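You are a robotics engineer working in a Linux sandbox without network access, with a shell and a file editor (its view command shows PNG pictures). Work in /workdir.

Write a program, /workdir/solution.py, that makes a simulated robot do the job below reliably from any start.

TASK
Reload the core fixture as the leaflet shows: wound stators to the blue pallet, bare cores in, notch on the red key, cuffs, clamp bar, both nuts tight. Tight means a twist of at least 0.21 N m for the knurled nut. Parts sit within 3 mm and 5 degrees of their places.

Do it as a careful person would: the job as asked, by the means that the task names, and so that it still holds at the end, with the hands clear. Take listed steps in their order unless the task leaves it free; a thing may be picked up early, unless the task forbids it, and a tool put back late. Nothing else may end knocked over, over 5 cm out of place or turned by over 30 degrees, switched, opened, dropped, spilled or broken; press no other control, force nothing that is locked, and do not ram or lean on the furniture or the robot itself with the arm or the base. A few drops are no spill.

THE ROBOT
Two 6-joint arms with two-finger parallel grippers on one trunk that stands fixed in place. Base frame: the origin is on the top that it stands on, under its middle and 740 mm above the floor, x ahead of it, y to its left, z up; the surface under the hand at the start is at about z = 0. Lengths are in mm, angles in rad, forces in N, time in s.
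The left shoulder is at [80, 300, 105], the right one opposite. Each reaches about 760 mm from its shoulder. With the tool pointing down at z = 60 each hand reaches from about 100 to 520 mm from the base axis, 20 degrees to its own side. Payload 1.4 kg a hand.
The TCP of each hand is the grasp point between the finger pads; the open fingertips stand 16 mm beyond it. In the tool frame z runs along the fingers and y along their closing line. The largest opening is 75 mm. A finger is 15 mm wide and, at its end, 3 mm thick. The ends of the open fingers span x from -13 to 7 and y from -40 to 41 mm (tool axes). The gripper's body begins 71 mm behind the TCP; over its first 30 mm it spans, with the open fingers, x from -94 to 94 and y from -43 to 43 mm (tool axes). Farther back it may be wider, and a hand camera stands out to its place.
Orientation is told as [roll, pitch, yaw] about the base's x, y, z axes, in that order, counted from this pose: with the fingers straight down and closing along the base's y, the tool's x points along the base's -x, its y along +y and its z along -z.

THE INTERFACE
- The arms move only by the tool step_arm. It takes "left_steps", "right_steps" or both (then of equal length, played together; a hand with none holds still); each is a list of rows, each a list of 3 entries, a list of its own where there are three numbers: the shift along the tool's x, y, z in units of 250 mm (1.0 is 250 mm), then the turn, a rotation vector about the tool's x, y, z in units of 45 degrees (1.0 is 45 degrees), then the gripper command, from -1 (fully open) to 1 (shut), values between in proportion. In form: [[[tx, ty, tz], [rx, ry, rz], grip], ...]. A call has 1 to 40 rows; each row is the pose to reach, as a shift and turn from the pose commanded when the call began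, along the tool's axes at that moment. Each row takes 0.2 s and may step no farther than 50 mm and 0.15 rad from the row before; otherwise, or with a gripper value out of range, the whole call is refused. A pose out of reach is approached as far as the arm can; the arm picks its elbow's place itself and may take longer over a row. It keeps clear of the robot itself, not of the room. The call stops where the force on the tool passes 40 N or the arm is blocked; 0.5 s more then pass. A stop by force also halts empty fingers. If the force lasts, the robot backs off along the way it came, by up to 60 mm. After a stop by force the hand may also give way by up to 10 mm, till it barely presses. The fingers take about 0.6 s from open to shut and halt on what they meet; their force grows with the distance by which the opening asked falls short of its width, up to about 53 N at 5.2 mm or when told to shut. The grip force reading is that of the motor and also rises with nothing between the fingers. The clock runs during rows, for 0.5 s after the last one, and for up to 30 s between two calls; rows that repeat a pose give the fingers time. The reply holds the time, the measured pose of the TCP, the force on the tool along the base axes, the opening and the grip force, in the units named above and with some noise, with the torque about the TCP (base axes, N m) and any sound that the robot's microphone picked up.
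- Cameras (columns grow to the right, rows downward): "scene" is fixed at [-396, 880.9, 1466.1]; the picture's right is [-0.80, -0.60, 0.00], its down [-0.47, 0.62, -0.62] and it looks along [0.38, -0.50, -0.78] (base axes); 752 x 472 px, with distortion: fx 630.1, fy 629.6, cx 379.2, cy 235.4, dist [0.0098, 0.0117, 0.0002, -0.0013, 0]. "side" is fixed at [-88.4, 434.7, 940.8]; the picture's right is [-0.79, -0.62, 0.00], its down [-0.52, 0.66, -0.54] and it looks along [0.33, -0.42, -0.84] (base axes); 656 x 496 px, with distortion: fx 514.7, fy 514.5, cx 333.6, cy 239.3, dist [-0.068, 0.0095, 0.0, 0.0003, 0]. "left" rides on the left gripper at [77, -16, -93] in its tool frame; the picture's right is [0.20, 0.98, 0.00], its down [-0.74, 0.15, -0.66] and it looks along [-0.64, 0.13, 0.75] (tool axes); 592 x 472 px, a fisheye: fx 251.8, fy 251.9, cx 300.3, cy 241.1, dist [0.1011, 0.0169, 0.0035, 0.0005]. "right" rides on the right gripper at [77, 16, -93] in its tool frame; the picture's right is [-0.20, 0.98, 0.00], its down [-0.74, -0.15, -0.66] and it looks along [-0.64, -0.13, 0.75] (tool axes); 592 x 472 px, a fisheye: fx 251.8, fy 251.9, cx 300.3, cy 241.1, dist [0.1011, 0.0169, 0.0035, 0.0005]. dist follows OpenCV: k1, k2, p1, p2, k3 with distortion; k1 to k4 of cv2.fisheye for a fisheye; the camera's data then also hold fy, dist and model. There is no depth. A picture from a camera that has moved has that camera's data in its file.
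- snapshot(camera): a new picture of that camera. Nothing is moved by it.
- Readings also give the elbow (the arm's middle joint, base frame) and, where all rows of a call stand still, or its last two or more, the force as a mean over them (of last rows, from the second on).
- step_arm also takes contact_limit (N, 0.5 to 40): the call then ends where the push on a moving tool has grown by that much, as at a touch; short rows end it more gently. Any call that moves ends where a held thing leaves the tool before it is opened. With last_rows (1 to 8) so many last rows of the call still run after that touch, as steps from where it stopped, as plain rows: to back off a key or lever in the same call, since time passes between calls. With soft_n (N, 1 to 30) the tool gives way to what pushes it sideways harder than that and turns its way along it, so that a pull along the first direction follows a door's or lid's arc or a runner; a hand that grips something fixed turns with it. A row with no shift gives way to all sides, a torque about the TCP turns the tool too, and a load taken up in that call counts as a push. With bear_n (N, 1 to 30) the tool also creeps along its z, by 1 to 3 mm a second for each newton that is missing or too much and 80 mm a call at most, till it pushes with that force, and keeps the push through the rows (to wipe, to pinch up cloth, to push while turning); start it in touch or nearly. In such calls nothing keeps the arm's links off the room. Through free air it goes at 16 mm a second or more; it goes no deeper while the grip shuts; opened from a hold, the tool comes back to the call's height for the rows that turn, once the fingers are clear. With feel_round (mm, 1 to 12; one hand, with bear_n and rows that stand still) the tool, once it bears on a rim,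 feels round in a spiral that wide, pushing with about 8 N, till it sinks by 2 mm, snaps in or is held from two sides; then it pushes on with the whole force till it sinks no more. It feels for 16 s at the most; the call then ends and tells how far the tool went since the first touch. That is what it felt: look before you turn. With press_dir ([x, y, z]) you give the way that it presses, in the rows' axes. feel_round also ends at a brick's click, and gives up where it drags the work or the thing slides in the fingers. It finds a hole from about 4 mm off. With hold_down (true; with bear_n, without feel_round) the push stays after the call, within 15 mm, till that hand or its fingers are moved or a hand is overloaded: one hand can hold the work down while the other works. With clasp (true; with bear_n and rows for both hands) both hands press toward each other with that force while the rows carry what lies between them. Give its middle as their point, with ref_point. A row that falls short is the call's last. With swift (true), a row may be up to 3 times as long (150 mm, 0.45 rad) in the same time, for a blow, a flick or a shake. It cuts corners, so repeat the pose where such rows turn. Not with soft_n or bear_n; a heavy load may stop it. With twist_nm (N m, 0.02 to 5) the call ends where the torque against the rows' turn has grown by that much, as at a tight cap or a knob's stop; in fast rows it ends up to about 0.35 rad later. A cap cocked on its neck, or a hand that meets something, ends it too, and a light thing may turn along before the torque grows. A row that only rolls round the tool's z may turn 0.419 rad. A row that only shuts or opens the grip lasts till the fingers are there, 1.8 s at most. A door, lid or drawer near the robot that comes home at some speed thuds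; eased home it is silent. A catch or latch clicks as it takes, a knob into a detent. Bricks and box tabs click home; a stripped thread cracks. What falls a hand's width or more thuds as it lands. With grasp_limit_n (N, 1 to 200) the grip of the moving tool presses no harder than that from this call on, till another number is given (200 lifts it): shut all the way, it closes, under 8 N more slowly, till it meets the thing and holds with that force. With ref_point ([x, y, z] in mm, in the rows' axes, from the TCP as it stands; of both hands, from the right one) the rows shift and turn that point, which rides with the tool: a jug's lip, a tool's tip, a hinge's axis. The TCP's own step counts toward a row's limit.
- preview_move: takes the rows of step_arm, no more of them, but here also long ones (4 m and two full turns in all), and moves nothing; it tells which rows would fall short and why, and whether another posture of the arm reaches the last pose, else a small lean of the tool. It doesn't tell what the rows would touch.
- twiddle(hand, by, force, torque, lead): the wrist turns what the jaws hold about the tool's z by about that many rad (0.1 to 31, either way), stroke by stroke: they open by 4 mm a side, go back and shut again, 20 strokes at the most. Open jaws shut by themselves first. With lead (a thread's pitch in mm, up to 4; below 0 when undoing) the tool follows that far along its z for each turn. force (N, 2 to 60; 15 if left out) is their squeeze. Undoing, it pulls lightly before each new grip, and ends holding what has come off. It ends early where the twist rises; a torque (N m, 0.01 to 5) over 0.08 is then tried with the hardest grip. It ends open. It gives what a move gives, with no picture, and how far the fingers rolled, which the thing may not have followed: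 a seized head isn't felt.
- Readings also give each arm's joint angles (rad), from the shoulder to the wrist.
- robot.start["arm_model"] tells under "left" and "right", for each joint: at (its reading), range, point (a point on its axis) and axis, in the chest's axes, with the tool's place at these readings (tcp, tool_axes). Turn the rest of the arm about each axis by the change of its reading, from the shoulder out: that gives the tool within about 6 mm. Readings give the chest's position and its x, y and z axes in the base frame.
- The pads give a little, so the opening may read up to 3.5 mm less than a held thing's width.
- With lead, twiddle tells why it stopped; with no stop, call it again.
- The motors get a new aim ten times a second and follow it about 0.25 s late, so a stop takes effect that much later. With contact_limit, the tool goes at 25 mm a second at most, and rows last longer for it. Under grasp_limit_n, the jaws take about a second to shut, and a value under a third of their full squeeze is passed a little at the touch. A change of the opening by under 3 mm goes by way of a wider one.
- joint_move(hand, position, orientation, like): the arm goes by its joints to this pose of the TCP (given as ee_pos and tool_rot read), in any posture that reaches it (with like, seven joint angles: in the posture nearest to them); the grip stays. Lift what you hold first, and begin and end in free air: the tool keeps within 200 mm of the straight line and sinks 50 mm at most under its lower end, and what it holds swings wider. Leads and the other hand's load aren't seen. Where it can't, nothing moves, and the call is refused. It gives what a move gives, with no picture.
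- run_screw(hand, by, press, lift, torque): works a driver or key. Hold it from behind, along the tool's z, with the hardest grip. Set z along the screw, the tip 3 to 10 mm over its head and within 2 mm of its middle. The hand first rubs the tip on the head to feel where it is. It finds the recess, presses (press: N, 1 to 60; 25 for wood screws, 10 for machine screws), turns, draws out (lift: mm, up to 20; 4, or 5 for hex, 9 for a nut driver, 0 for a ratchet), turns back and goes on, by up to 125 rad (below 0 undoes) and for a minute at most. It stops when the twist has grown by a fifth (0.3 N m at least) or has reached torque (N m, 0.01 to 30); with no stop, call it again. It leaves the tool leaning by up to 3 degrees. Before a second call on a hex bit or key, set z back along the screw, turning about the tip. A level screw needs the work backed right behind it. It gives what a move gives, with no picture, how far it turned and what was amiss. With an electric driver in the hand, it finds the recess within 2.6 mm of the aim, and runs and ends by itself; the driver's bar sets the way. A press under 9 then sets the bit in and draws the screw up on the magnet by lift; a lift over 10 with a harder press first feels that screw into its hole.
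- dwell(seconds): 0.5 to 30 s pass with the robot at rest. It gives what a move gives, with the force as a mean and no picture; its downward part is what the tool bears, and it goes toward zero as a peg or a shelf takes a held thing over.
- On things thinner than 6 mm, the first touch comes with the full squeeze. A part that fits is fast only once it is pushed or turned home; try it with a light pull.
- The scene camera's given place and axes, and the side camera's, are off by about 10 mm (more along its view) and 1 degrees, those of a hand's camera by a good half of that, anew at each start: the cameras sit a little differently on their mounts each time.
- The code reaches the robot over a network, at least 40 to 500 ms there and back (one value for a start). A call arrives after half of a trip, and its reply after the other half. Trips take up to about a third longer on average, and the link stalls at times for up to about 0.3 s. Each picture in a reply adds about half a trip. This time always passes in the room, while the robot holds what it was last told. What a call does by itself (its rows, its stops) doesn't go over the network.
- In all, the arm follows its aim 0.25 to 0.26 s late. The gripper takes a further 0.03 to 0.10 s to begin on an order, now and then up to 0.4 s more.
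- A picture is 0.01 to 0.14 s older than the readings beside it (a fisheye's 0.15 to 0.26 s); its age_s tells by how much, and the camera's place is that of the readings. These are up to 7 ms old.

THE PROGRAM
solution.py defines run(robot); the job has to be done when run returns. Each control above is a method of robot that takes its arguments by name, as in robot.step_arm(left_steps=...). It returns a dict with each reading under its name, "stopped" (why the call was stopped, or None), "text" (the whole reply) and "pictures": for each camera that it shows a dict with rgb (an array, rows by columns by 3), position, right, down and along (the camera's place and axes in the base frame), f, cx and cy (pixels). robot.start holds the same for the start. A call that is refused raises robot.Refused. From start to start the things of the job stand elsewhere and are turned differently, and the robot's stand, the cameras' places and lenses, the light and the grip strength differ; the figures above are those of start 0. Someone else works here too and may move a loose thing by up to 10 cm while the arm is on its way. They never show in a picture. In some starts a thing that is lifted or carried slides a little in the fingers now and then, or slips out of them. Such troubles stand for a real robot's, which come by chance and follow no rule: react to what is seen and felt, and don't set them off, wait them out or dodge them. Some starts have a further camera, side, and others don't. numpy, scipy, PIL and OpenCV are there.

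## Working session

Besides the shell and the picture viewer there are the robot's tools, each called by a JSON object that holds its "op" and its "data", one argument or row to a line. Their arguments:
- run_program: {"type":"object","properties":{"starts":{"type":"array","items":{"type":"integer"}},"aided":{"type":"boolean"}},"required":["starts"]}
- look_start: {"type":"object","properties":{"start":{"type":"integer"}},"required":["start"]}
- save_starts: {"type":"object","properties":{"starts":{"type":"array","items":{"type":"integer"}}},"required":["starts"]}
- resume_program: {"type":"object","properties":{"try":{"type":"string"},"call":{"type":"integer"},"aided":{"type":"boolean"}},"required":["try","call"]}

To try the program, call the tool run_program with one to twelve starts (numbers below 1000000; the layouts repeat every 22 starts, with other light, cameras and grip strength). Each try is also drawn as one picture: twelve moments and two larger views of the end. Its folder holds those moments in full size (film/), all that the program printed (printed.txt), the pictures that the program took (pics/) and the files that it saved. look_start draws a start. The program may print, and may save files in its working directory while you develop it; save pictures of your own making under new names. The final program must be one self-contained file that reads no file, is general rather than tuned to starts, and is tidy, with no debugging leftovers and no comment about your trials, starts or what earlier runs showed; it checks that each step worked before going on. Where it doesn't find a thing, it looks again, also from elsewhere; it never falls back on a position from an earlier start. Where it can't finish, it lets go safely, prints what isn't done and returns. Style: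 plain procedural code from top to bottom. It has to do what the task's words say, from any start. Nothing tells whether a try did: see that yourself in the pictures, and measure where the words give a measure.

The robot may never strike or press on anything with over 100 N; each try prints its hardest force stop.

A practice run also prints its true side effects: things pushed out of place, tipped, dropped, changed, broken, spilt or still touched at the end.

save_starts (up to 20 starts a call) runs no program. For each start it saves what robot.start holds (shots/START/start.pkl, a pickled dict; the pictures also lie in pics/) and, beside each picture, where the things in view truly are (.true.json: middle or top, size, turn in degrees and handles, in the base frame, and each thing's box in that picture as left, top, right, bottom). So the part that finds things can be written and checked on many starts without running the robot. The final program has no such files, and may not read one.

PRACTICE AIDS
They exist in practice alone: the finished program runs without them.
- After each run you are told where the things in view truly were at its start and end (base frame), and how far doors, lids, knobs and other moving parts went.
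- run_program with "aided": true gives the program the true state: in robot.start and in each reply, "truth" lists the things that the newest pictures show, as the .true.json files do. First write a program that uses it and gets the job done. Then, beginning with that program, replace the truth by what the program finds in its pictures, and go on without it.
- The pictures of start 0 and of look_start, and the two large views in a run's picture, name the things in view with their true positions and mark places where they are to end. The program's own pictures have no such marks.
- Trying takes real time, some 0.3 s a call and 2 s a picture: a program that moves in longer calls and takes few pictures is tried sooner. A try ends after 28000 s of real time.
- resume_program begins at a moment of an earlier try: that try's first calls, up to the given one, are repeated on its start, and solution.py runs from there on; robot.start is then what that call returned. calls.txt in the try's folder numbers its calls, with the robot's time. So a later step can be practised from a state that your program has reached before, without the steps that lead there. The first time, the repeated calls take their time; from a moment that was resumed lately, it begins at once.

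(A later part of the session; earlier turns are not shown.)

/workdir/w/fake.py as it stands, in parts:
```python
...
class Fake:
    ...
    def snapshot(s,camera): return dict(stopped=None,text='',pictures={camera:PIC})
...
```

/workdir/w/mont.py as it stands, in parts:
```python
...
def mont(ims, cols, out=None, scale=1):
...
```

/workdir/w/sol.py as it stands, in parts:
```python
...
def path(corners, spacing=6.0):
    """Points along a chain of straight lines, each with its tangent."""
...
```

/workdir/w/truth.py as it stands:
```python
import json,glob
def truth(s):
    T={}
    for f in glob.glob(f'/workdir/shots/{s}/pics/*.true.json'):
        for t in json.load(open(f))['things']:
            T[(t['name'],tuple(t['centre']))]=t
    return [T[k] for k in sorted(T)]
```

```bash
cd /workdir/runs; head -c 2500 024_start311/calls.txt; echo; grep -n -i 'stop\|force' 024_start311/calls.txt | head; cat 024_start311/printed.txt; ls 024_start311/pics | wc -l; ls 024_start311/pics | head; for d in 024_*; do echo $d $(wc -l < $d/calls.txt) $(grep -c joint_move $d/calls.txt) $(grep -c snapshot $d/calls.txt) $(tail -1 $d/calls.txt | cut -c1-80); done
```

```text
1 1.7 s step_arm
2 2.6 s joint_move
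3 5.5 s step_arm
4 7.0 s step_arm
5 7.9 s joint_move
6 10.8 s step_arm
7 14.3 s step_arm
8 14.5 s snapshot
9 16.8 s step_arm
10 17.0 s snapshot
11 19.0 s step_arm
12 19.2 s snapshot
13 21.0 s step_arm
14 21.2 s snapshot
15 28.1 s step_arm
16 28.2 s snapshot
17 30.6 s step_arm
18 30.8 s snapshot
19 33.2 s step_arm
20 33.4 s snapshot
21 35.6 s step_arm
22 35.8 s snapshot
23 39.8 s step_arm
24 43.3 s step_arm
25 43.5 s snapshot
26 45.7 s step_arm
27 45.9 s snapshot
28 48.0 s step_arm
29 48.1 s snapshot
30 50.0 s step_arm
31 50.2 s snapshot
32 57.1 s step_arm
33 57.2 s snapshot
34 59.5 s step_arm
35 59.7 s snapshot
36 62.1 s step_arm
37 62.3 s snapshot
38 64.5 s step_arm
39 64.7 s snapshot
40 68.7 s step_arm
41 101.6 s step_arm
42 101.8 s snapshot
43 104.1 s step_arm
44 104.3 s snapshot
45 106.3 s step_arm
46 108.4 s step_arm
47 110.2 s step_arm
48 112.7 s step_arm
49 116.5 s step_arm
50 116.7 s snapshot
51 119.0 s step_arm
52 123.9 s step_arm
53 128.6 s step_arm
54 131.1 s step_arm
55 133.2 s step_arm
56 133.4 s snapshot
57 142.0 s step_arm
58 142.2 s snapshot
59 144.2 s step_arm
60 146.4 s step_arm
61 147.5 s step_arm
62 148.6 s step_arm
63 150.3 s step_arm
64 152.0 s step_arm
65 158.2 s step_arm
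66 158.3 s snapshot
67 160.4 s step_arm
68 165.3 s step_arm
69 170.0 s step_arm
70 172.5 s step_arm
71 174.6 s step_arm
72 174.8 s snapshot
73 179.4 s step_arm
74 179.6 s snapshot
75 181.5 s step_arm
76 183.5 s step_arm
77 185.2 s step_arm
78 187.5 s step_arm
79 190.5 s step_arm
80 190.6 s snapshot
81 192.8 s step_arm
82 197.8 s step_arm
83 202.5 s step_arm
84 205.0 s step_arm
85 207.1 s step_arm
86 207.2 s snapshot
87 216.3 s step_arm
88 216.5 s snapshot
89 219.5 s step_arm
90 219.6 s snapshot
91 221.4 s step_arm
92 223.3 s step_arm
93 224.4 s step_arm
94 225.5 s step_arm
95 226.6 s step_arm
96 228.2 s step_arm
97 230.1 s step_arm
98 237.1 s step_arm
99 237.2 s snapshot
100 239.3 s step_arm
101 244.2 s step_arm
102 248.9 s step_arm
103 250.6 s step_arm
104 252.7 s step_arm
105 252.8 s snapshot
106 265.1 s step_arm
107 268.6 s step_arm
108 268.7 s snapshot
109 271.2 s step_arm
110 273.4 s step_arm
111 275.0 s step_arm
112 277.6 s step_arm
113 282.4 s step_arm
114 282.5 s snapshot
115 284.8 s step_arm
116 289.9 s step_arm
117 294.5 s step_arm
118 296.0 s step_arm
119 298.3 s step_arm
120 298.5 s snapshot
121 306.5 s step_arm
122 306.6 s snapshot
123 308.9 s step_arm
124 311.0 s step_arm
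125 312.7 s step_arm
126 315.0 s step_arm
127
The fixture is reloaded.
168
000_left.json
000_left.png
000_right.json
000_right.png
000_scene.json
000_scene.png
000_side.json
000_side.png
010_right.json
010_right.png
024_start310 401 2 72 401 1135.1 s step_arm
024_start311 405 4 80 405 1185.8 s step_arm
024_start312 451 6 87 451 1224.4 s step_arm
024_start315 425 4 79 425 1172.5 s step_arm
024_start316 401 2 72 401 1166.5 s step_arm
024_start320 420 5 75 420 1264.8 s step_arm
024_start321 370 2 62 370 1029.9 s step_arm
024_start323 408 3 76 408 1140.5 s step_arm
024_start324 372 3 65 372 1191.4 s step_arm
024_start325 396 5 74 396 1156.6 s step_arm
024_start326 408 5 74 408 1185.8 s step_arm
024_start327 401 4 69 401 1197.7 s step_arm
```

```bash
cd /workdir/w; cat pal.py; ls
```

```text
import sys,glob,cv2,numpy as np,os
def best(run):
    out=[]
    for f in sorted(glob.glob(f'{run}/pics/*_right.png')+glob.glob(f'{run}/pics/*_left.png'))[20:]:
        im=cv2.imread(f); l=np.log(cv2.blur(im,(3,3)).astype(np.float32)+8); l-=np.median(l[100:300,150:450].reshape(-1,3),0); b,g,r=l[...,0],l[...,1],l[...,2]
        blue=(b-r>.6); near=cv2.dilate(blue.astype(np.uint8),np.ones((61,61),np.uint8))>0; cop=(r-g>.3)&(r-b>.35)&near
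        if cop.sum()>500: ys,xs=np.nonzero(cop); out.append((cop.sum(),f,xs.mean(),ys.mean()))
    return sorted(out)[::-1]
ims=[]
for run in sys.argv[1:]:
    o=best(run)
    for _,f,x,y in o[:1]:
        im=cv2.imread(f); x,y=int(np.clip(x,150,442)),int(np.clip(y,150,322)); im=cv2.resize(im[y-150:y+150,x-150:x+150],(500,500),interpolation=cv2.INTER_CUBIC)
        im=(255*(im/255.)**.7).astype(np.uint8); cv2.putText(im,run[-3:]+' '+os.path.basename(f)[:3],(5,20),0,.7,(0,255,255),2); ims.append(im)
for name,part in (('a',ims[:6]),('b',ims[6:])):
    if part: part+=[part[0]*0]*(6-len(part)); cv2.imwrite(name+'.png',np.vstack([np.hstack(part[:3]),np.hstack(part[3:])]))
005_start0.poses
005_start1.poses
005_start12.poses
__pycache__
a.png
b.png
ba.py
ba0.pkl
ba2.py
ba3.py
build.py
c.png
cal0.pkl
cal0.py
cal1.py
cam.py
cam_015_start100.pkl
cam_015_start101.pkl
cam_015_start110.pkl
cam_015_start131.pkl
cam_015_start134.pkl
cases.pkl
cmds.pkl
dev.py
devsol.py
dropx.py
dx.sh
e1.py
e10.py
e11.py
e12.py
e13.py
e14.py
e2.py
e3.py
e4.py
e5.py
e6.py
e7.py
e8.py
e9.py
ed.py
f0.py
f1.py
fake.py
fake2.py
fk2.py
geo.py
groups.pkl
guard.npy
guard_fit.pkl
ins.py
k0.py
k1.pkl
k2.pkl
k3.pkl
k_cuff.pkl
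k_nut.pkl
kin.py
lint.py
looks.pkl
map0.pkl
map100.pkl
map101.pkl
map110.pkl
map112.pkl
map115.pkl
map117.pkl
map118.pkl
map124.pkl
map125.pkl
map126.pkl
map129.pkl
map131.pkl
map134.pkl
map21.pkl
map223.pkl
map227.pkl
map228.pkl
map_015_start100.pkl
map_015_start101.pkl
map_015_start110.pkl
map_015_start131.pkl
map_015_start134.pkl
maps
mont.py
mot.py
nutx.py
o1.txt
o2.txt
odd.sh
pal.py
prev.py
raw.py
rep.sh
rp.py
scene0.png
scene1.png
scene2.png
scene3.png
seat_015_start100.pkl
seat_015_start101.pkl
seat_015_start110.pkl
seat_015_start131.pkl
seat_015_start134.pkl
selfc.pkl
side0.png
side1.png
side2.png
side3.png
sol.py
src_015
src_016
src_017
src_020
src_021
src_021pre
src_022
src_023
src_023pre
src_024
st_015_start110_229.pkl
surv.py
t1.py
t10.py
t11.py
t12.py
t13.py
t14.py
t14b.py
t15.py
t16.py
t17.py
t18.py
t19.py
t2.py
t20.py
t21.py
t22.py
t23.py
t24.py
t25.py
t26.py
t27.py
t28.py
t29.py
t3.py
t30.py
t31.py
t32.py
t33.py
t34.py
t35.py
t36.py
t37.py
t4.py
t40.py
t41.py
t42.py
t43.py
t44.py
t45.py
t46.py
t47.py
t48.py
t49.py
t5.py
t50.py
t51.py
t52.py
t53.py
t54.py
t55.py
t56.py
t57.py
t58.py
t6.py
t60.py
t61.py
t62.py
t63.py
t64.py
t65.py
t66.py
t67.py
t68.py
t69.py
t7.py
t70.py
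t71.py
t72.py
t73.py
t74.py
t75.py
t76.py
t8.py
t80.py
t81.py
t82.py
t83.py
t84.py
t85.py
t86.py
t9.py
tr.sh
truth.py
vis.py
wrap.py
```

```bash
cd /workdir/runs; for d in 024_*; do echo $d; awk '{c=($4=="step_arm")?".":($4=="snapshot")?"S":"J"; if(c=="J") printf "[J%d]",$1; else printf "%s",c} END{print ""}' $d/calls.txt; done; ls 024_start311/pics | grep png | tr '\n' ' '
```

```text
024_start310
.[J2]..[J5]..S.S.S.S.S.S.S.S..S.S.S.S.S.S.S.S..S.....S.....S.S.....S.....S.S.........S.....S..S..S.S.S.....S...S.S.....S.....S..S.....S.....S..S.......S.....S..S.....S.....S.S.S.S.S.S.S......S.....S.S..........S.....S..S.....S.....S.S.....S.....S.S.......S.....S.S.......S.....S.S.....S......................................................S.S.....S........................................................S.
024_start311
.[J2]..[J5]..S.S.S.S.S.S.S.S..S.S.S.S.S.S.S.S..S.S.....S.....S.S.......S.....S.S.....S.....S.S.S........S.....S..S.....S.....S.S.....S.....S.S.....S.....S..S.....S.....S.S.S.S.S.S.S.S..S..S.....S.....S.S.S.....S.....S..S.....S.....S..S......S.....S.S.S.S..S..S...[J258].S.[J262].S..S.S.....S.....S.S.....S......................................................S..S.....S..................................................S.
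024_start312
.[J2]..[J5]..S.S.S.S.S.S.S.S..S.S.S.S.S.S.S.S..S.S.S..........S.....S.S......S.....S.S.........S.....S.S.S.S.S.S.S[J109].S.S.S.S.S.S.S.S.S[J128].[J130].S.....S...S..S.S.S..S.S.S......S.....S..S......S.....S.S......S.....S..S.....S....[J214].S.....S..S.......S.....S.S.....S.....S..S.....S.....S..S.....S.....S..S.....S.....S.S......S.....S.S.....S...........................................................S.S.....S............................................................S.
024_start315
.[J2]..[J5]..S.S.S.S.S.S.S.S..S.S.S.S.S.S.S.S..S.....S.....S.S.S.S..S..S..........S.....S.S.S.S.S.....S.....S.S.S.S.S..........S.....S.S.....S.....S.S.....S.....S..S.....S.S..S.S..S.....S.....S..S.....S.....S.S.....S.....S..S.....S.....S..S.S.....S....[J247].S.....S.S........S.....S.S.....S.....S.S.......S..................................................[J347].S.....S.S.....S............................................................S.
024_start316
.[J2]..[J5]..S.S.S.S.S.S.S.S..S.S.S.S.S.S.S.S..S.....S.....S..S.....S.....S.S........S.....S..S......S.....S.S.....S.....S.S.....S.....S.S.....S.....S.S.....S.....S.S..S.S.S.S..S.....S.....S.S.....S.....S..S.....S.....S.S.....S.....S..S.......S.....S..S.....S...........................................................S.S..S..S..S.....S...S.S........S......................................................S.
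024_start320
.[J2]..[J5]..S.S.S.S.S.S.S.S..S.S.S.S.S.S.S.S..S........S.....S.S.....S.....S.S.....S.....S.S.....S.....S..S.....S....[J113].S....[J120].S.....S.S.....S.....S.S.....S.....S..S.....S.....S.S.....S.....S..S.....S.....S..S.....S.....S.S......S.....S.S.....S....[J243].S.....S.S.....S.............................................................S.S......S...S..S......S.S.S.S.S.S.S.S.....S......................................................S.
024_start321
.[J2]..[J5]..S.S.S.S.S.S.S.S..S.S.S.S.S.S.S.S..S......S.....S.S.....S.....S.S......S.....S.S.....S.....S..S.....S.....S.S.....S.....S.S......S.....S..S.....S.....S..S.....S.....S..S......S.....S.S.....S.....S.S.S.........S.....S.S.....S.....S.S.....S......................................................S.S......S............................................................S.
024_start323
.[J2]..[J5]..S.S.S.S.S.S.S.S..S.S.S.S.S.S.S.S..S.....S.....S.S.......S.....S.S.....S.....S.S..S.S.S.....S...S.S.S.S.S.S......S.....S.S.....S.....S.S.....S.....S.S.....S.....S.S..........S.....S.S.....S....[J200].S.....S.S.....S.....S..S.....S.....S..S.S.....S.....S.S.....S.....S.S.....S......................................................S..S.S.S.S.....S............................................................S.
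024_start324
.[J2]..[J5]..S.S.S.S.S.S.S.S..S.S.S.S.S.S.S.S..S.....S.....S.S.....S.....S.S......S.....S.S.....S.....S..S......S.....S.S......S.....S.S.....S.....S..S.....S.....S.S.....S.....S..S.....S.....S.S.....S.....S..S.....S.....S..S........S.....S..S.S.S.S..S.....S......................................................S[J307]..S.....S......................................................S.
024_start325
.[J2]..[J5]..S.S.S.S.S.S.S.S..S.S.S.S.S.S.S.S..S.....S.....S..S......S.....S..S.....S.....S.S.....S.....S..S.....S.....S.S.....S.....S.S.....S.....S..S.S.S.S.S.S[J156].S.S.[J162].S.S.....S.....S.S.....S.....S..S......S.....S.S.....S.....S..S.....S.....S.S.....S.....S..S.....S......................................................S.S.....S...S..S.....S..................................................[J387].S.....S.
024_start326
.[J2]..[J5]..S.S.S.S.S.S.S.S..S.S.S.S.S.S.S.S..S.....S.....S.S.....S.....S.S.....S.....S.S.S.......S.....S..S.....S.....S.S.....S.....S..S.....S....[J143].S.....S.S.....S.....S.S.S.S.S..S..S.S.....S.....S.S.....S.....S..S.....S.....S..S.....S.....S.S.....S....[J250].S....[J257].S.....S.S.....S.......................................................S.S..S..S..S.....S............................................................S.
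024_start327
.[J2]..[J5]..S.S.S.S.S.S.S.S..S.S.S.S.S.S.S.S..S.....S.....S.S.....S.....S.S.........S.....S..S.....S.....S.S......S[J111].S........S.....S.S.....S.....S.S..........S.....S.S.S.S.S.....S.....S.S.....S.....S.[J197].S.....S.....S..S......S.....S.S.....S.....S.S.....S.....S..S.....S...........................................................S.S.....S...S..S.....S......................................................S.
000_left.png 000_right.png 000_scene.png 000_side.png 010_right.png 013_right.png 015_right.png 017_right.png 020_right.png 022_right.png 025_right.png 027_right.png 031_left.png 034_left.png 036_left.png 038_left.png 041_left.png 043_left.png 045_left.png 048_left.png 053_right.png 055_right.png 063_right.png 071_right.png 074_right.png 083_right.png 091_right.png 094_right.png 101_right.png 108_right.png 111_right.png 113_right.png 123_right.png 130_right.png 134_left.png 141_left.png 148_left.png 150_left.png 157_left.png 164_left.png 166_left.png 173_left.png 179_left.png 183_right.png 190_right.png 196_right.png 199_right.png 201_right.png 203_right.png 205_right.png 207_right.png 209_right.png 212_right.png 215_left.png 219_right.png 225_right.png 232_right.png 234_right.png 236_right.png 242_right.png 249_right.png 252_left.png 259_left.png 265_left.png 269_right.png 276_right.png 283_right.png 285_right.png 287_right.png 289_right.png 292_left.png 296_right.png 302_right.png 306_left.png 310_right.png 312_right.png 318_right.png 325_right.png 327_right.png 333_right.png 392_right.png 396_left.png 402_left.png 456_left.png 
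```

```bash
cd /workdir/w; cat mont.py; cat ../runs/024_start311/pics/010_right.json | head -50
```

```text
import cv2, numpy as np, sys, pickle, json
def mont(ims, cols, out=None, scale=1):
    h=max(i.shape[0] for i in ims); w=max(i.shape[1] for i in ims)
    rows=(len(ims)+cols-1)//cols
    M=np.zeros((rows*h,cols*w,3),np.uint8)
    for k,i in enumerate(ims):
        M[k//cols*h:k//cols*h+i.shape[0],k%cols*w:k%cols*w+i.shape[1]]=i
    if scale!=1: M=cv2.resize(M,None,fx=scale,fy=scale,interpolation=cv2.INTER_CUBIC if scale>1 else cv2.INTER_AREA)
    if out: cv2.imwrite(out,M)
    return M
{"position": [318.4, -406.6, 316.3], "right": [0.5553, -0.8294, 0.0614], "down": [-0.8153, -0.5284, 0.2367], "along": [-0.1639, -0.1814, -0.9697], "f": 251.8, "cx": 300.3, "cy": 241.1, "fy": 251.9, "dist": [0.1011, 0.0169, 0.0035, 0.0005], "model": "fisheye", "age_s": 0.234}
```

```bash
cd /workdir/w; sed -n 240,275p ../runs/024_start311/calls.txt | tr '\n' ';'; python - <<'E'
import cv2,glob,os
from mont import mont
ims=[]
for n in ('283','285','287','289','292','296','302','306','310','312','318','325'):
    f=glob.glob(f'../runs/024_start311/pics/{n}_*.png')[0]
    im=cv2.imread(f); cv2.putText(im,os.path.basename(f),(5,25),0,.8,(0,255,255),2); ims.append(im)
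mont(ims,4,'a.png',0.8)
E
```

```text
240 629.8 s step_arm;241 632.0 s step_arm;242 632.2 s snapshot;243 638.5 s step_arm;244 638.7 s snapshot;245 643.7 s step_arm;246 643.9 s snapshot;247 649.0 s step_arm;248 649.2 s snapshot;249 656.1 s step_arm;250 662.1 s step_arm;251 662.2 s snapshot;252 670.5 s step_arm;253 676.8 s step_arm;254 677.0 s snapshot;255 679.4 s step_arm;256 681.9 s step_arm;257 684.1 s step_arm;258 686.0 s joint_move;259 689.2 s step_arm;260 689.4 s snapshot;261 697.0 s step_arm;262 697.9 s joint_move;263 703.7 s step_arm;264 703.9 s snapshot;265 710.7 s step_arm;266 716.4 s step_arm;267 716.5 s snapshot;268 721.5 s step_arm;269 721.7 s snapshot;270 723.6 s step_arm;271 725.3 s step_arm;272 727.0 s step_arm;273 729.3 s step_arm;274 736.8 s step_arm;275 737.0 s snapshot;
```

View /workdir/w/a.png

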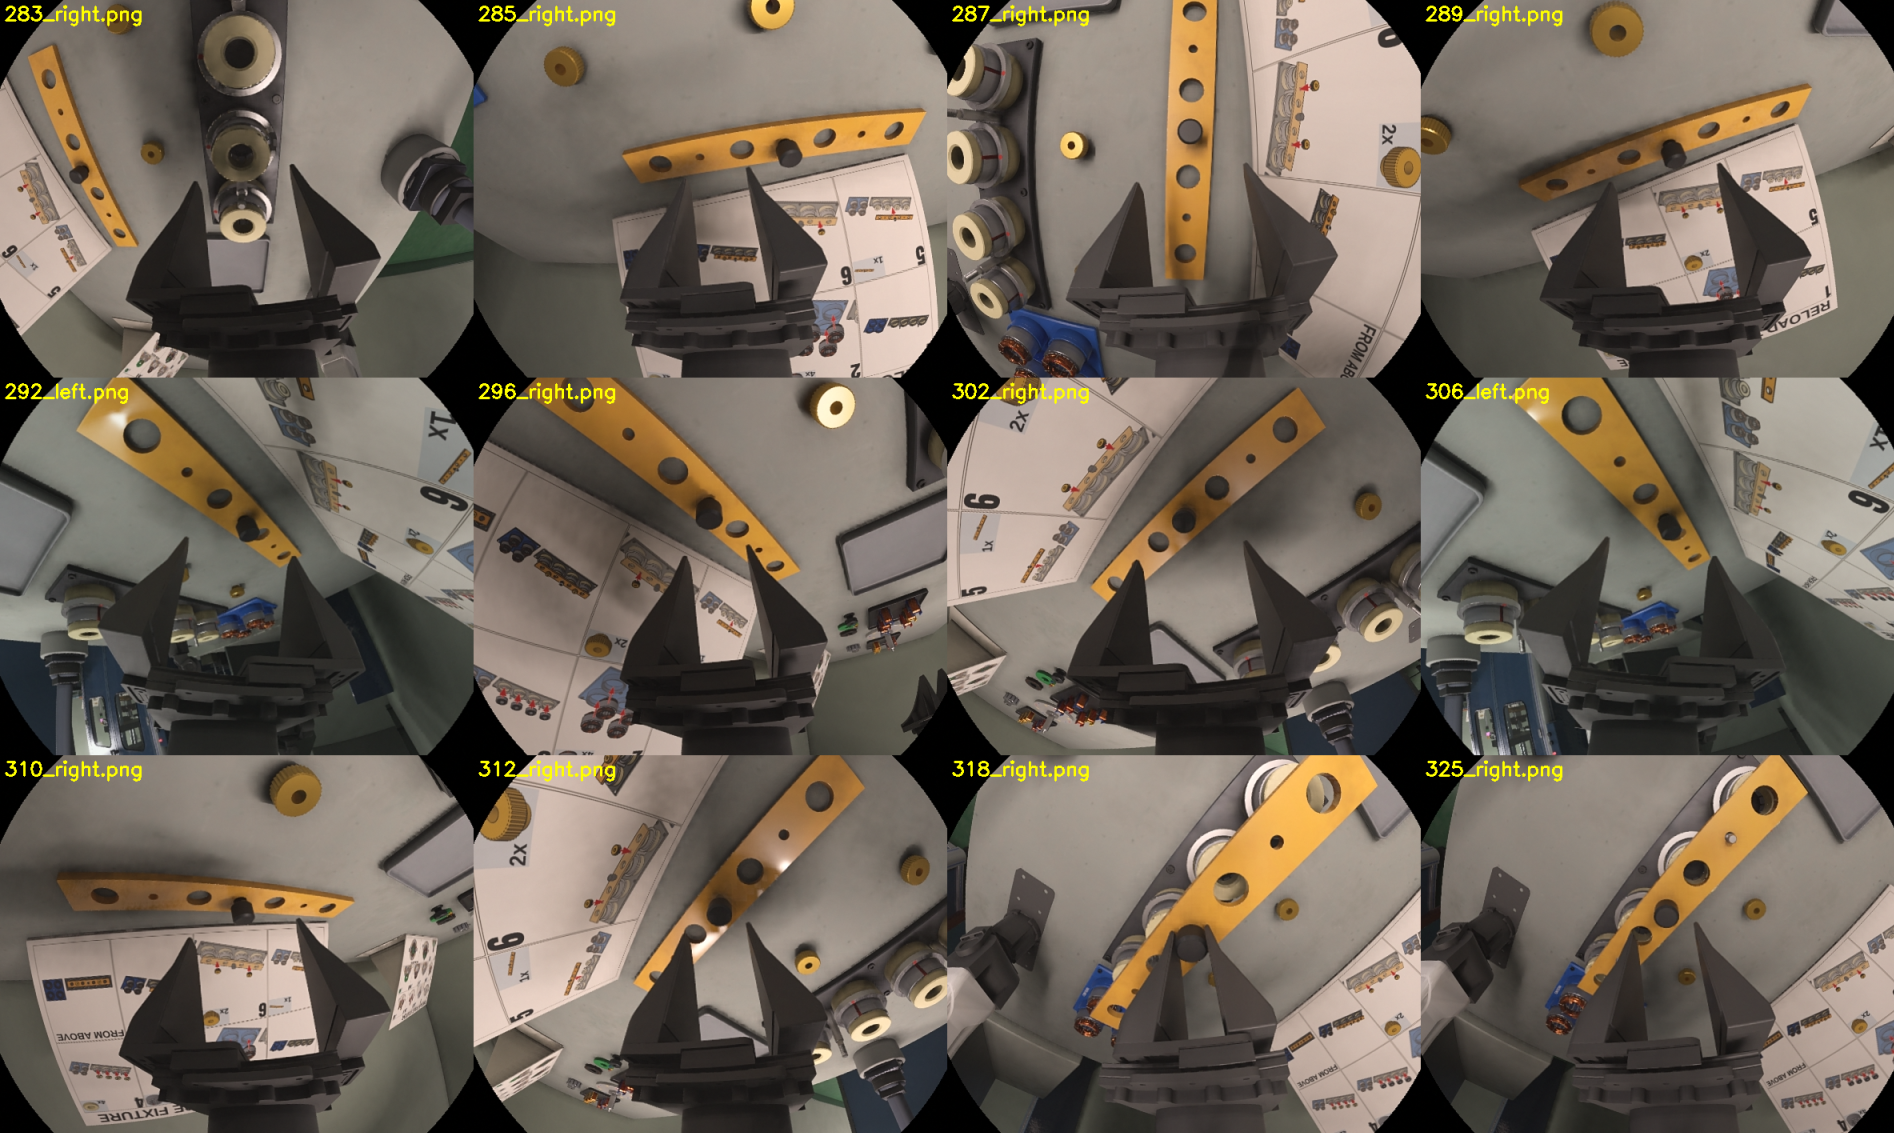

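```bash
cd /workdir/w; cat dev.py; cat build.py; cat t86.py; cat t74.py; ls ../shots | tr '\n' ' '
```

```text
import build, pickle, time, sys
import numpy as np, cv2
import sol
from sol import *
from mont import mont
from truth import truth
cv2.setNumThreads(1)
np.set_printoptions(precision=2,suppress=True,linewidth=170)
def oldviews(run):
    L=pickle.load(open(f'/workdir/runs/{run}/log.pkl','rb')); o=[]
    for d in L:
        if d['kind']=='snap' and d['h'] in SIDE:
            h=d['h']; v=make_view(d['pictures'][h]); q=np.delete(np.array(d[h+'_joint angles']),2)
            v.update(hand=h,load=0,joints=q,way=np.clip((chain_angles(h,d['cmd'][h])-q)/0.004,-1,1),width=d[h+'_gripper_width']); o.append(v)
    return o
def canvas(v,s=2,mask=False):
    im=v['rgb'][...,::-1].copy()
    if mask: im[v['clear']==0]=im[v['clear']==0]//2+np.array([0,0,90],np.uint8)
    return cv2.resize(im,None,fx=s,fy=s,interpolation=cv2.INTER_CUBIC)
def dots(im,uv,s=2,col=(0,255,0),r=14):
    for x,y in uv:
        if abs(x)<2000 and abs(y)<2000: cv2.circle(im,(int(((x+.5)*s-.5)*16),int(((y+.5)*s-.5)*16)),r,col,-1,cv2.LINE_AA,4)
    return im
def drawstands(v,s=2,mask=False):
    im=canvas(v,s,mask)
    for n in belief['stands']:
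        P,T=placed_edges(stand_pose(n),SHAPES[n]['edges']); k=~hidden(P,v['pose'][0],placed_solids(stand_pose(n),SHAPES[n]['solids'])); dots(im,pixels(v,P[k]),s)
    return im
def rzmap(V,poses,r0,r1,z0,z1,st=0.25,n=24,dmax=260,S=14,free=False):
    r,z=np.meshgrid(np.arange(r0,r1,st),np.arange(z1,z0,-st)); A=np.zeros(r.shape); N=np.zeros(r.shape)
    for v,pose in (zip(V,poses) if free else [(v,p) for v in V for p in poses]):
        if norm(v['pose'][0]-pose[0])>dmax: continue
        for a in np.arange(n)*2*np.pi/n:
            e=pose[1]@[np.cos(a),np.sin(a),0]; P=pose[0]+r[...,None]*e+z[...,None]*pose[1][:,2]; c=P[len(P)//2,P.shape[1]//2]
            u=pixels(v,P); ok=sample(v['clear'],u)
            if not ok.any(): continue
            t=pixels(v,c+cross(pose[1][:,2],e))-pixels(v,c); E=sample(v['edge'],u)/64
            s=np.maximum(2*E@across(t)-norm(E),0); A+=s/(s+8)*ok; N+=ok
    A/=N+1; A=(A-A.min())/(A.max()-A.min()+1e-9)
    im=cv2.applyColorMap((cv2.resize(A,None,fx=S*st,fy=S*st,interpolation=cv2.INTER_CUBIC).clip(0,1)*255).astype(np.uint8),cv2.COLORMAP_TURBO)
    for zz in range(int(np.ceil(z0/2))*2,int(z1),2):
        y=int((z1-zz+st/2)*S); cv2.putText(im,str(zz),(0,y+4),0,0.4,(255,255,255),1)
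        for rr in range(int(np.ceil(r0/2))*2,int(r1),2): cv2.circle(im,(int((rr-r0+st/2)*S),y),1,(255,255,255),-1)
    for rr in range(int(np.ceil(r0/2))*2,int(r1),2): cv2.putText(im,str(rr),(int((rr-r0+st/2)*S)-7,10),0,0.4,(255,255,255),1)
    return im
def fitxy(V,edges,c,yaw=0,free=(0,1),sched=(6,5,4,3,2,1.5,1,1),dmax=330):
    pose=(np.array(c,float),turn(2,yaw)); free=list(free)
    for reach in sched:
        H=np.eye(6)*1e-3;b=np.zeros(6);n=g=0
        for v in V:
            if norm(v['pose'][0]-pose[0])>dmax: continue
            a,p,s,h=match_edges(v,*placed_edges(pose,edges),pose[0],reach); H+=a;b+=p;n+=s;g+=h
        x=np.zeros(6); x[free]=np.linalg.solve(H[np.ix_(free,free)],b[free]); pose=nudge(pose,x)
    return pose,g/max(n,1)
def cal005(run):
    V=oldviews(run); reset_belief()
    for h in HANDS:
        own=[v for v in V if v['hand']==h]; fit_mount(h,[v for v in own if v['width']>70])
        for v in own: mask_gripper(v,mount_pose(h))
        hits=[localise(v,search=12000,keep=False) for v in own[:5]]; localise(own[int(np.argmax(hits))],search=12000)
        for v in own: localise(v,search=1000)
    return [v for v in V if localise(v)]
def bundle(sets,model,g0,sched=(3,3,2,2,1.5,1.5,1,1,1),vs=(1.5,0.005),anchor=True,dmax=330):
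    """sets: list of dict(V, pose, F, free); model(g)->(edges, solids). Fits g, poses, views."""
    names=list(g0); g=np.array([g0[k] for k in names],float); G0=g.copy(); n=len(g)
    for reach in sched:
        E,S=model(dict(zip(names,g))); dE=[(model(dict(zip(names,g+e*1e-3)))[0][:,:3]-E[:,:3])/1e-3 for e in np.eye(n)]; dE=np.array(dE)
        N=n+6*len(sets); H=np.eye(N)*0.02; b=np.zeros(N); b[:n]=0.02*(G0-g); keep=[]; hit=np.zeros(len(E)); cnt=np.zeros(len(E))
        for i,s in enumerate(sets):
            pose=s['pose']; idx=np.r_[np.arange(n),n+6*i+np.arange(6)]
            for j in range(6):
                if j not in s['free']: H[n+6*i+j,n+6*i+j]+=1e12
            for v in s['V']:
                if norm(v['pose'][0]-pose[0])>dmax: continue
                v.setdefault('dv',np.zeros(6)); P,T=placed_edges(pose,E); cover=placed_solids(pose,S)
                k=(sample(v['clear'],pixels(v,P))>0)&~hidden(P,v['pose'][0],cover)
                if k.sum()<10: continue
                P,T=P[k],T[k]; u=pixels(v,P); slope=(pixels(v,P[:,None]+.25*np.eye(3))-u[:,None])*4; al=(slope*T[...,None]).sum(1); nr=unit(al[:,::-1]*[1,-1])
                st=np.arange(-int(5*reach)-1,int(5*reach)+2)*.5; e=sample(v['edge'],u[:,None]+st[:,None]*nr[:,None])/64; sg=np.maximum(2*(e*across(al)[:,None]).sum(-1)-norm(e),0)
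                a,c,d=sg[:,:-2],sg[:,1:-1],sg[:,2:]; me=(c>=a)*(c>d)*c/(c+5)*np.exp(-.5*(st[1:-1]/reach)**2); be=np.arange(len(P)),me.argmax(1); a,c,d=a[be],c[be],d[be]
                tr=(me[be]>0)*c**2/(c**2+9); off=np.where(tr>0,st[1:-1][be[1]]+.25*(a-d)/np.minimum(a-2*c+d,-1e-6),0); w=tr/(1+(2*off/reach)**2)/reach**2
                hit[k]+=tr*np.exp(-off**2/2); cnt[k]+=1
                gain=(slope*nr[:,None]).sum(-1); Jo=np.hstack([gain,cross(P-pose[0],gain)]); Jg=((dE[:,k]@pose[1].T)*gain).sum(-1).T; J=np.hstack([Jg,Jo]); Jc=-Jo
                pr=np.diag(1/np.array([vs[0]]*3+[vs[1]]*3)**2); Hc=(Jc.T*w)@Jc+pr; bc=(Jc.T*w)@off-pr@v['dv']
                if anchor and s.get('F') is not None:
                    Pf,Tf=placed_edges(s['F'],SHAPES['fixture']['edges']); kf=~hidden(Pf,v['pose'][0],placed_solids(s['F'],SHAPES['fixture']['solids'])); a1,b1,_,_=match_edges(v,Pf[kf],Tf[kf],pose[0],min(reach,1.5)); Hc=Hc+a1; bc=bc-b1
                C=(Jc.T*w)@J; H[np.ix_(idx,idx)]+=(J.T*w)@J-C.T@np.linalg.solve(Hc,C); b[idx]+=(J.T*w)@off-C.T@np.linalg.solve(Hc,bc); keep.append((v,Hc,bc,C,idx,pose[0]))
        x=np.linalg.solve(H,b); g=g+x[:n]
        for i,s in enumerate(sets): s['pose']=nudge(s['pose'],x[n+6*i:n+6*i+6])
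        for v,Hc,bc,C,idx,c in keep:
            d=np.linalg.solve(Hc,bc-C@x[idx]); v['dv']=v['dv']+d; v['pose']=nudge(v['pose'],lever(v['pose'][0]-c)@d)
    sd=np.sqrt(np.diag(np.linalg.inv(H)))[:n]
    print(' '.join('%s=%.2f(%.2f)'%(k,a,b_) for k,a,b_ in zip(names,g,sd)),'hit %.2f'%(hit.sum()/cnt.sum()))
    return dict(zip(names,g)),hit,cnt
def circ(r,z,x=0,y=0,n=48):
    a=np.arange(n)*2*np.pi/n; return np.stack([x+r*np.cos(a),y+r*np.sin(a),z+0*a,-np.sin(a),np.cos(a),0*a],1)
def seg(a,b,n):
    a,b=np.array(a,float),np.array(b,float); t=(np.arange(n)+.5)[:,None]/n; return np.hstack([a+(b-a)*t,np.tile(unit(b-a),(n,1))])
def rect(a,b,z,n=24,m=24): return np.vstack([seg([a,b,z],[-a,b,z],n),seg([-a,b,z],[-a,-b,z],m),seg([-a,-b,z],[a,-b,z],n),seg([a,-b,z],[a,b,z],m)])
def survey_views(run):
    V=oldviews(run); assert calibrate(V)
    for v in V: localise(v)
    for h in HANDS:
        own=[v for v in V if v['hand']==h]; bench=np.median([np.median(chroma(v['rgb'])[v['clear']>0][::9],0) for v in own],0)
        for v in own: add_colours(v,bench)
    return V
NAMES={'small wound stator':'stator','small bare core':'core','nylon cuff':'cuff','knurled nut':'nut','clamp bar':'bar'}
def align(A,B):
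    """rigid map of truth points B onto found points A (lists of xy), by icp"""
    A=np.array(A)[:,:2]; B=np.array(B)[:,:2]; R=np.eye(2); t=np.zeros(2)
    for lim in (25,15,6,4):
        D=norm((B@R.T+t)[:,None]-A[None]); k=D.min(1)<lim; a=A[D.argmin(1)[k]]; b=B[k]
        U,_,Vt=np.linalg.svd((a-a.mean(0)).T@(b-b.mean(0))); R=U@Vt; t=a.mean(0)-R@b.mean(0)
    M=np.eye(3); M[:2,:2]=R; return np.r_[t,0],M
def drawpart(im,v,kind,pose,s=2,col=(0,255,0)):
    sh=SHAPES[kind]; eye=v['pose'][0]
    if 'rings' in sh: P,_=placed_edges(facing(pose,eye)[0],outline(sh,2.5,sh['walls'][0][0]/max(norm(cross(eye-pose[0],pose[1][:,2])),40)))
    else: P,_=placed_edges(pose,sh.get('edges',sh['probes']))
    return dots(im,pixels(v,P[~hidden(P,eye,placed_solids(pose,sh['solids']))]),s,col,r=11)
prepare_shapes()
def compare(s,verbose=True):
    T=[t for t in truth(s%22) if t['name'] in NAMES]; P=world['parts']; M=align([p['pose'][0] for p in P],[t['centre'] for t in T]); out=[]; used=set()
    for t in T:
        c=carry(M,np.array([t['centre']]))[0]; k=NAMES[t['name']]; c[2]-=16*(k=='bar'); C=[p for p in P if p['kind']==k and norm(p['pose'][0]-c)<20]
        if not C: out.append('MISS %s %s'%(k,t['centre'])); continue
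        p=C[0]; used.add(id(p)); e=p['pose'][0]-c; dt=np.degrees(tilt_of(p['pose']))-t['tilt']; dy=0
        if k=='core': dy=(np.degrees(heading_of(p['pose'])-heading_of(M))-t['yaw']-90+180)%360-180
        if norm(e)>3 or abs(dt)>6 or abs(dy)>3 or p['score']<.45: out.append('%s s%.2f e%s dt%d dy%d'%(k,p['score'],e.round().astype(int).tolist(),dt,dy))
    out+=['FALSE %s %s %.2f'%(p['kind'],p['pose'][0].round(),p['score']) for p in P if id(p) not in used]
    return '; '.join(out)
def plan_picture(scale=1):
    im=np.zeros(BENCH.shape[:2]+(3,),np.uint8); im[...]=np.clip(world['room'],0,60)[...,None]*2; im[world['room']==0]=(0,0,255)
    im[nearest(BENCH+6*UP,all_solids())<2]=(0,160,0); im[nearest(BENCH+17*UP,all_solids())<0]=(0,255,255)
    return np.ascontiguousarray(im[::-1,::-1])
from wrap import records
def runviews(run,want=None):
    """views of a logged run by call number, with state and fits"""
    pics={}; V={}
    for r in records(run):
        if r[0]=='call' and r[2]=='snapshot' and (want is None or r[1] in want): pics[r[1]]=list(r[4]['pictures'].values())[0]
        if r[0]=='map': room=r[3]['world'].get('room')
        if r[0]=='look' and r[1] in pics:
            v=make_view(pics.pop(r[1])); v.update(r[3],state=r[4],fits=[],n=r[1]); belief.update(r[4]['belief']); aim_view(v); v['mount']=mount_pose(v['hand']); mask_gripper(v,v['mount']); add_colours(v,r[4]['world'][v['hand']]); V[r[1]]=v
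        if r[0]=='fit' and r[1] in V: V[r[1]]['fits'].append(r[2:])
    return V
def use(v): belief.update(v['state']['belief']); world.update(v['state']['world']); arms.update(v['state']['arms'])
def shot(v,s=3,half=100,over=True,stands=True,at=None,gain=1):
    use(v); im=drawstands(v,s) if over and stands else canvas(v,s); c=np.array([296,236.])
    for kind,pose,score,held in v['fits']:
        if held: pose=compose(v['tool'],pose)
        c=pixels(v,pose[0])
        if over: drawpart(im,v,kind,pose,s,(255,0,255))
    if at is not None: c=pixels(v,at)
    x,y=np.clip(c,half,[592-half,472-half]).astype(int); im=im[(y-half)*s:(y+half)*s,(x-half)*s:(x+half)*s].copy()
    if gain!=1: im=(255*(im/255.)**(1/gain)).astype(np.uint8)
    cv2.putText(im,str(v['n']),(5,20),0,.7,(0,255,255),2); return im
def surveyviews(run):
    if run<'011': return oldviews(run)
    pics=[]
    for r in records(run):
        if r[0]=='call' and r[2]=='snapshot': pics.append(list(r[4]['pictures'].values())[0])
        if r[0]=='map': return [dict(make_view(p),**dict(dict(load=0),**m)) for p,m in zip(pics,r[2])]
def caseview(c):
    v=make_view(c['pic']); v.update(c['meta'],state=c['state'],fits=[(c['kind'],c['pose'],c['score'],c['held'])],n=c['n']); use(v); aim_view(v); mask_gripper(v,mount_pose(v['hand'])); add_colours(v,world[v['hand']]); return v
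def lookview(c):
    v=make_view(c['pic']); v.update(c['meta'],state=c['state'],fits=c['fits'],n=c['n']); use(v); world['room']=c['room'].astype(np.float32); aim_view(v); mask_gripper(v,mount_pose(v['hand'])); add_colours(v,world[v['hand']]); return v
def crop(v,at,half=60,s=3,text='',gain=1.3):
    im=canvas(v,s); x,y=np.clip(pixels(v,at),half,[592-half,472-half]).astype(int); im=im[(y-half)*s:(y+half)*s,(x-half)*s:(x+half)*s].copy()
    im=(255*(im/255.)**(1/gain)).astype(np.uint8); cv2.putText(im,text,(4,16),0,.55,(0,255,255),1); return im
def clean_world(c,v,target=None):
    """drop ghosts and the target from the logged world"""
    keep=[]
    for p in world['parts']:
        near=[t for t in c['truth'] if t['kind']==p['kind'] and norm(t['c']-p['pose'][0]-16*UP*(p['kind']=='bar'))<14]
        shown=sight_of(v,p['pose'][0],10,NO_SOLIDS)>.2
        if (near or not shown) and not any(t is target for t in near): keep.append(dict(p))
    world['parts']=keep; world['ghosts']=[]
def empty_looks(C): return [c for c in C if not any(a['part'] for a in c['state']['arms'].values())]
import glob,sys
src=''.join(open(f).read() for f in sorted(glob.glob('/workdir/src/[a-z]_*.py')))
open('/workdir/w/sol.py','w').write(src.rstrip()+'\n')
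from dev import *
import glob,os
runs=sys.argv[1:]
for run in runs:
    s=int(run.split('start')[1]); V=surveyviews(run)[:16]; reset_belief(); t0=time.time(); ok=map_bench(V)
    for r in records(run):
        if r[0]=='map': arms.update(r[3]['arms']); break
    F=world['fixed'][7:]; print(s,'L%d'%(s%22),'%.0fs'%(time.time()-t0),len(F),(F[[0,1],:2]-stand_pose('fixture')[0][:2]).round().ravel(),' '.join('%.2f'%min([p['score'] for p in parts_of(k)],default=0) for k in WANTED),compare(s),flush=True)
    pickle.dump((belief,world,arms),open('maps/L%d.pkl'%(s%22),'wb'))
    o=[]
    for kind in WANTED:
        filled=np.vstack([solids_of(kind,seat_pose(seat)) for seat in free_seats(kind)])
        for p in loose_parts():
            later=cheapest(pick_costs(p,None,filled))
            if later>15 and later>(now:=cheapest(pick_costs(p)))+4: o.append('%s:%s%s %.0f>%.0f'%(kind,p['kind'],p['pose'][0][:2].astype(int),now,later))
        for p,seat in zip(loose_parts(kind),free_seats(kind)): p.update(seat=seat,pose=seat_pose(seat))
    if o: print('     ','; '.join(o))
from dev import *
for run in sys.argv[1:]:
    s=int(run.split('start')[1]); V=surveyviews(run)[:16]; reset_belief(); t0=time.time(); ok=map_bench(V)
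    print(s,'L%d'%(s%22),'%.0fs'%(time.time()-t0),' '.join('%.2f'%min([p['score'] for p in parts_of(k)],default=0) for k in WANTED),compare(s),flush=True)
0 1 10 11 12 13 14 15 16 17 18 19 2 20 21 22 23 24 25 3 4 44 45 5 6 7 8 9 
```

```bash
cd /workdir; cp solution.py w/final_024.py; cat > solution.py <<'E'
def run(robot):
    print(robot.start.get("stopped"))
    print(robot.start["text"][:2500])
    for camera in ("scene", "side", "right"):
        try:
            robot.snapshot(camera=camera)
        except robot.Refused as e:
            print(e)
E
```

```text
(no output)
```

{"op": "resume_program", "data": {
  "try": "024_start311",
  "call": 256
}}

```text
start 311: the program ran to its end; ended at 679 s after 3 calls; force stops 0; side effects: none; picture: runs/025_start311/film.png
truly, at the start (base frame, mm): small wound stator middle [297.0, 266.0, 29.0], turned -144.0 degrees; small bare core middle [429.0, 185.0, 13.0], turned 101.0 degrees; nylon cuff middle [325.0, 55.0, 9.0], turned -85.0 degrees; small wound stator middle [412.0, -292.0, 31.0], turned 82.0 degrees; small bare core middle [405.0, 280.0, 13.0], turned -5.0 degrees; nylon cuff middle [320.0, -103.0, 9.0], turned -107.0 degrees; small wound stator middle [325.0, 50.0, 42.0], turned -57.0 degrees; small bare core middle [168.0, 1.0, 13.0], turned -139.0 degrees; nylon cuff middle [177.0, -266.0, 9.0], turned -145.0 degrees; small wound stator middle [438.0, -417.0, 25.0], turned 167.0 degrees; small bare core middle [51.0, 118.0, 13.0], turned 55.0 degrees; nylon cuff middle [454.0, -309.0, 13.0], turned 37.0 degrees; clamp bar middle [448.0, -68.0, 16.0], turned -86.0 degrees; knurled nut middle [352.0, -24.0, 9.0], turned 128.0 degrees; knurled nut middle [362.0, -170.0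, 9.0], turned 176.0 degrees; grey core tray middle [289.0, 210.0, 7.0], turned -90.0 degrees
truly, at the end (base frame, mm): small wound stator middle [241.0, -316.0, 35.0], turned 112.0 degrees; small bare core middle [245.0, -122.0, 43.0], turned -90.0 degrees; nylon cuff middle [244.0, 46.0, 58.0], turned -172.0 degrees; small wound stator middle [319.0, -316.0, 35.0], turned 134.0 degrees; small bare core middle [245.0, 46.0, 43.0], turned -90.0 degrees; nylon cuff middle [245.0, -122.0, 58.0], turned -15.0 degrees; small wound stator middle [241.0, -394.0, 35.0], turned -174.0 degrees; small bare core middle [245.0, -38.0, 43.0], turned -90.0 degrees; nylon cuff middle [245.0, -38.0, 58.0], turned -16.0 degrees; small wound stator middle [319.0, -394.0, 35.0], turned 148.0 degrees; small bare core middle [245.0, -206.0, 43.0], turned -90.0 degrees; nylon cuff middle [245.0, -205.0, 58.0], turned -20.0 degrees; clamp bar middle [468.0, -4.0, 16.0], turned -86.0 degrees; knurled nut middle [352.0, -24.0, 9.0], turned 128.0 degrees; knurled nut middle [362.0, -170.0, 9.0], turned 176.0 degrees; fixture leaflet middle [630.0, -20.0, 133.0], turned -80.0 degrees
None
clock: 678.4
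left_ee_pos: [252.2, 490.6, 190.9]
left_tool_rot: [-0.033, -0.319, 0.827]
left_contact_force: [1.3, 0.9, 2.0]
left_wrist_torque: [0.0, -0.03, -0.01]
left_gripper_width: 74.4
left_grasp_force: 0.0
left_joint angles: [-0.801, -0.101, 0.0, 1.653, 1.271, 1.545, 0.024]
left_elbow: [55.3, 295.6, 367.8]
right_ee_pos: [467.0, -4.6, 28.8]
right_tool_rot: [-0.009, -0.206, 1.281]
right_contact_force: [5.0, 4.8, 2.5]
right_wrist_torque: [-0.03, 0.02, -0.01]
right_gripper_width: 41.4
right_grasp_force: 0.1
right_joint angles: [0.641, 1.035, 0.0, 0.642, 1.293, 1.456, -0.63]
right_elbow: [257.2, -152.9, 241.1]
right joints allow a turn about the tool's z of: [2.793, -1.396]
chest position: [-0.0, 0.0, 105.0]
chest axes: [[1.0, 0.0, 0.0], [0.0, 1.0, 0.0], [0.0, 0.0, 1.0]]
```

```bash
cd /workdir; cp w/final_024.py solution.py; ls runs/025_start311/pics; cd w; python - <<'E'
import cv2,glob,os
from mont import mont
fs=sorted(glob.glob('../runs/025_start311/pics/*.png'))[-3:]
ims=[]
for f in fs:
    im=cv2.imread(f); cv2.putText(im,os.path.basename(f),(5,25),0,.8,(0,255,255),2); ims.append(im)
mont(ims,2,'a.png',1.25)
E
```

```text
300_scene.json
300_scene.png
301_side.json
301_side.png
302_right.json
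302_right.png
```

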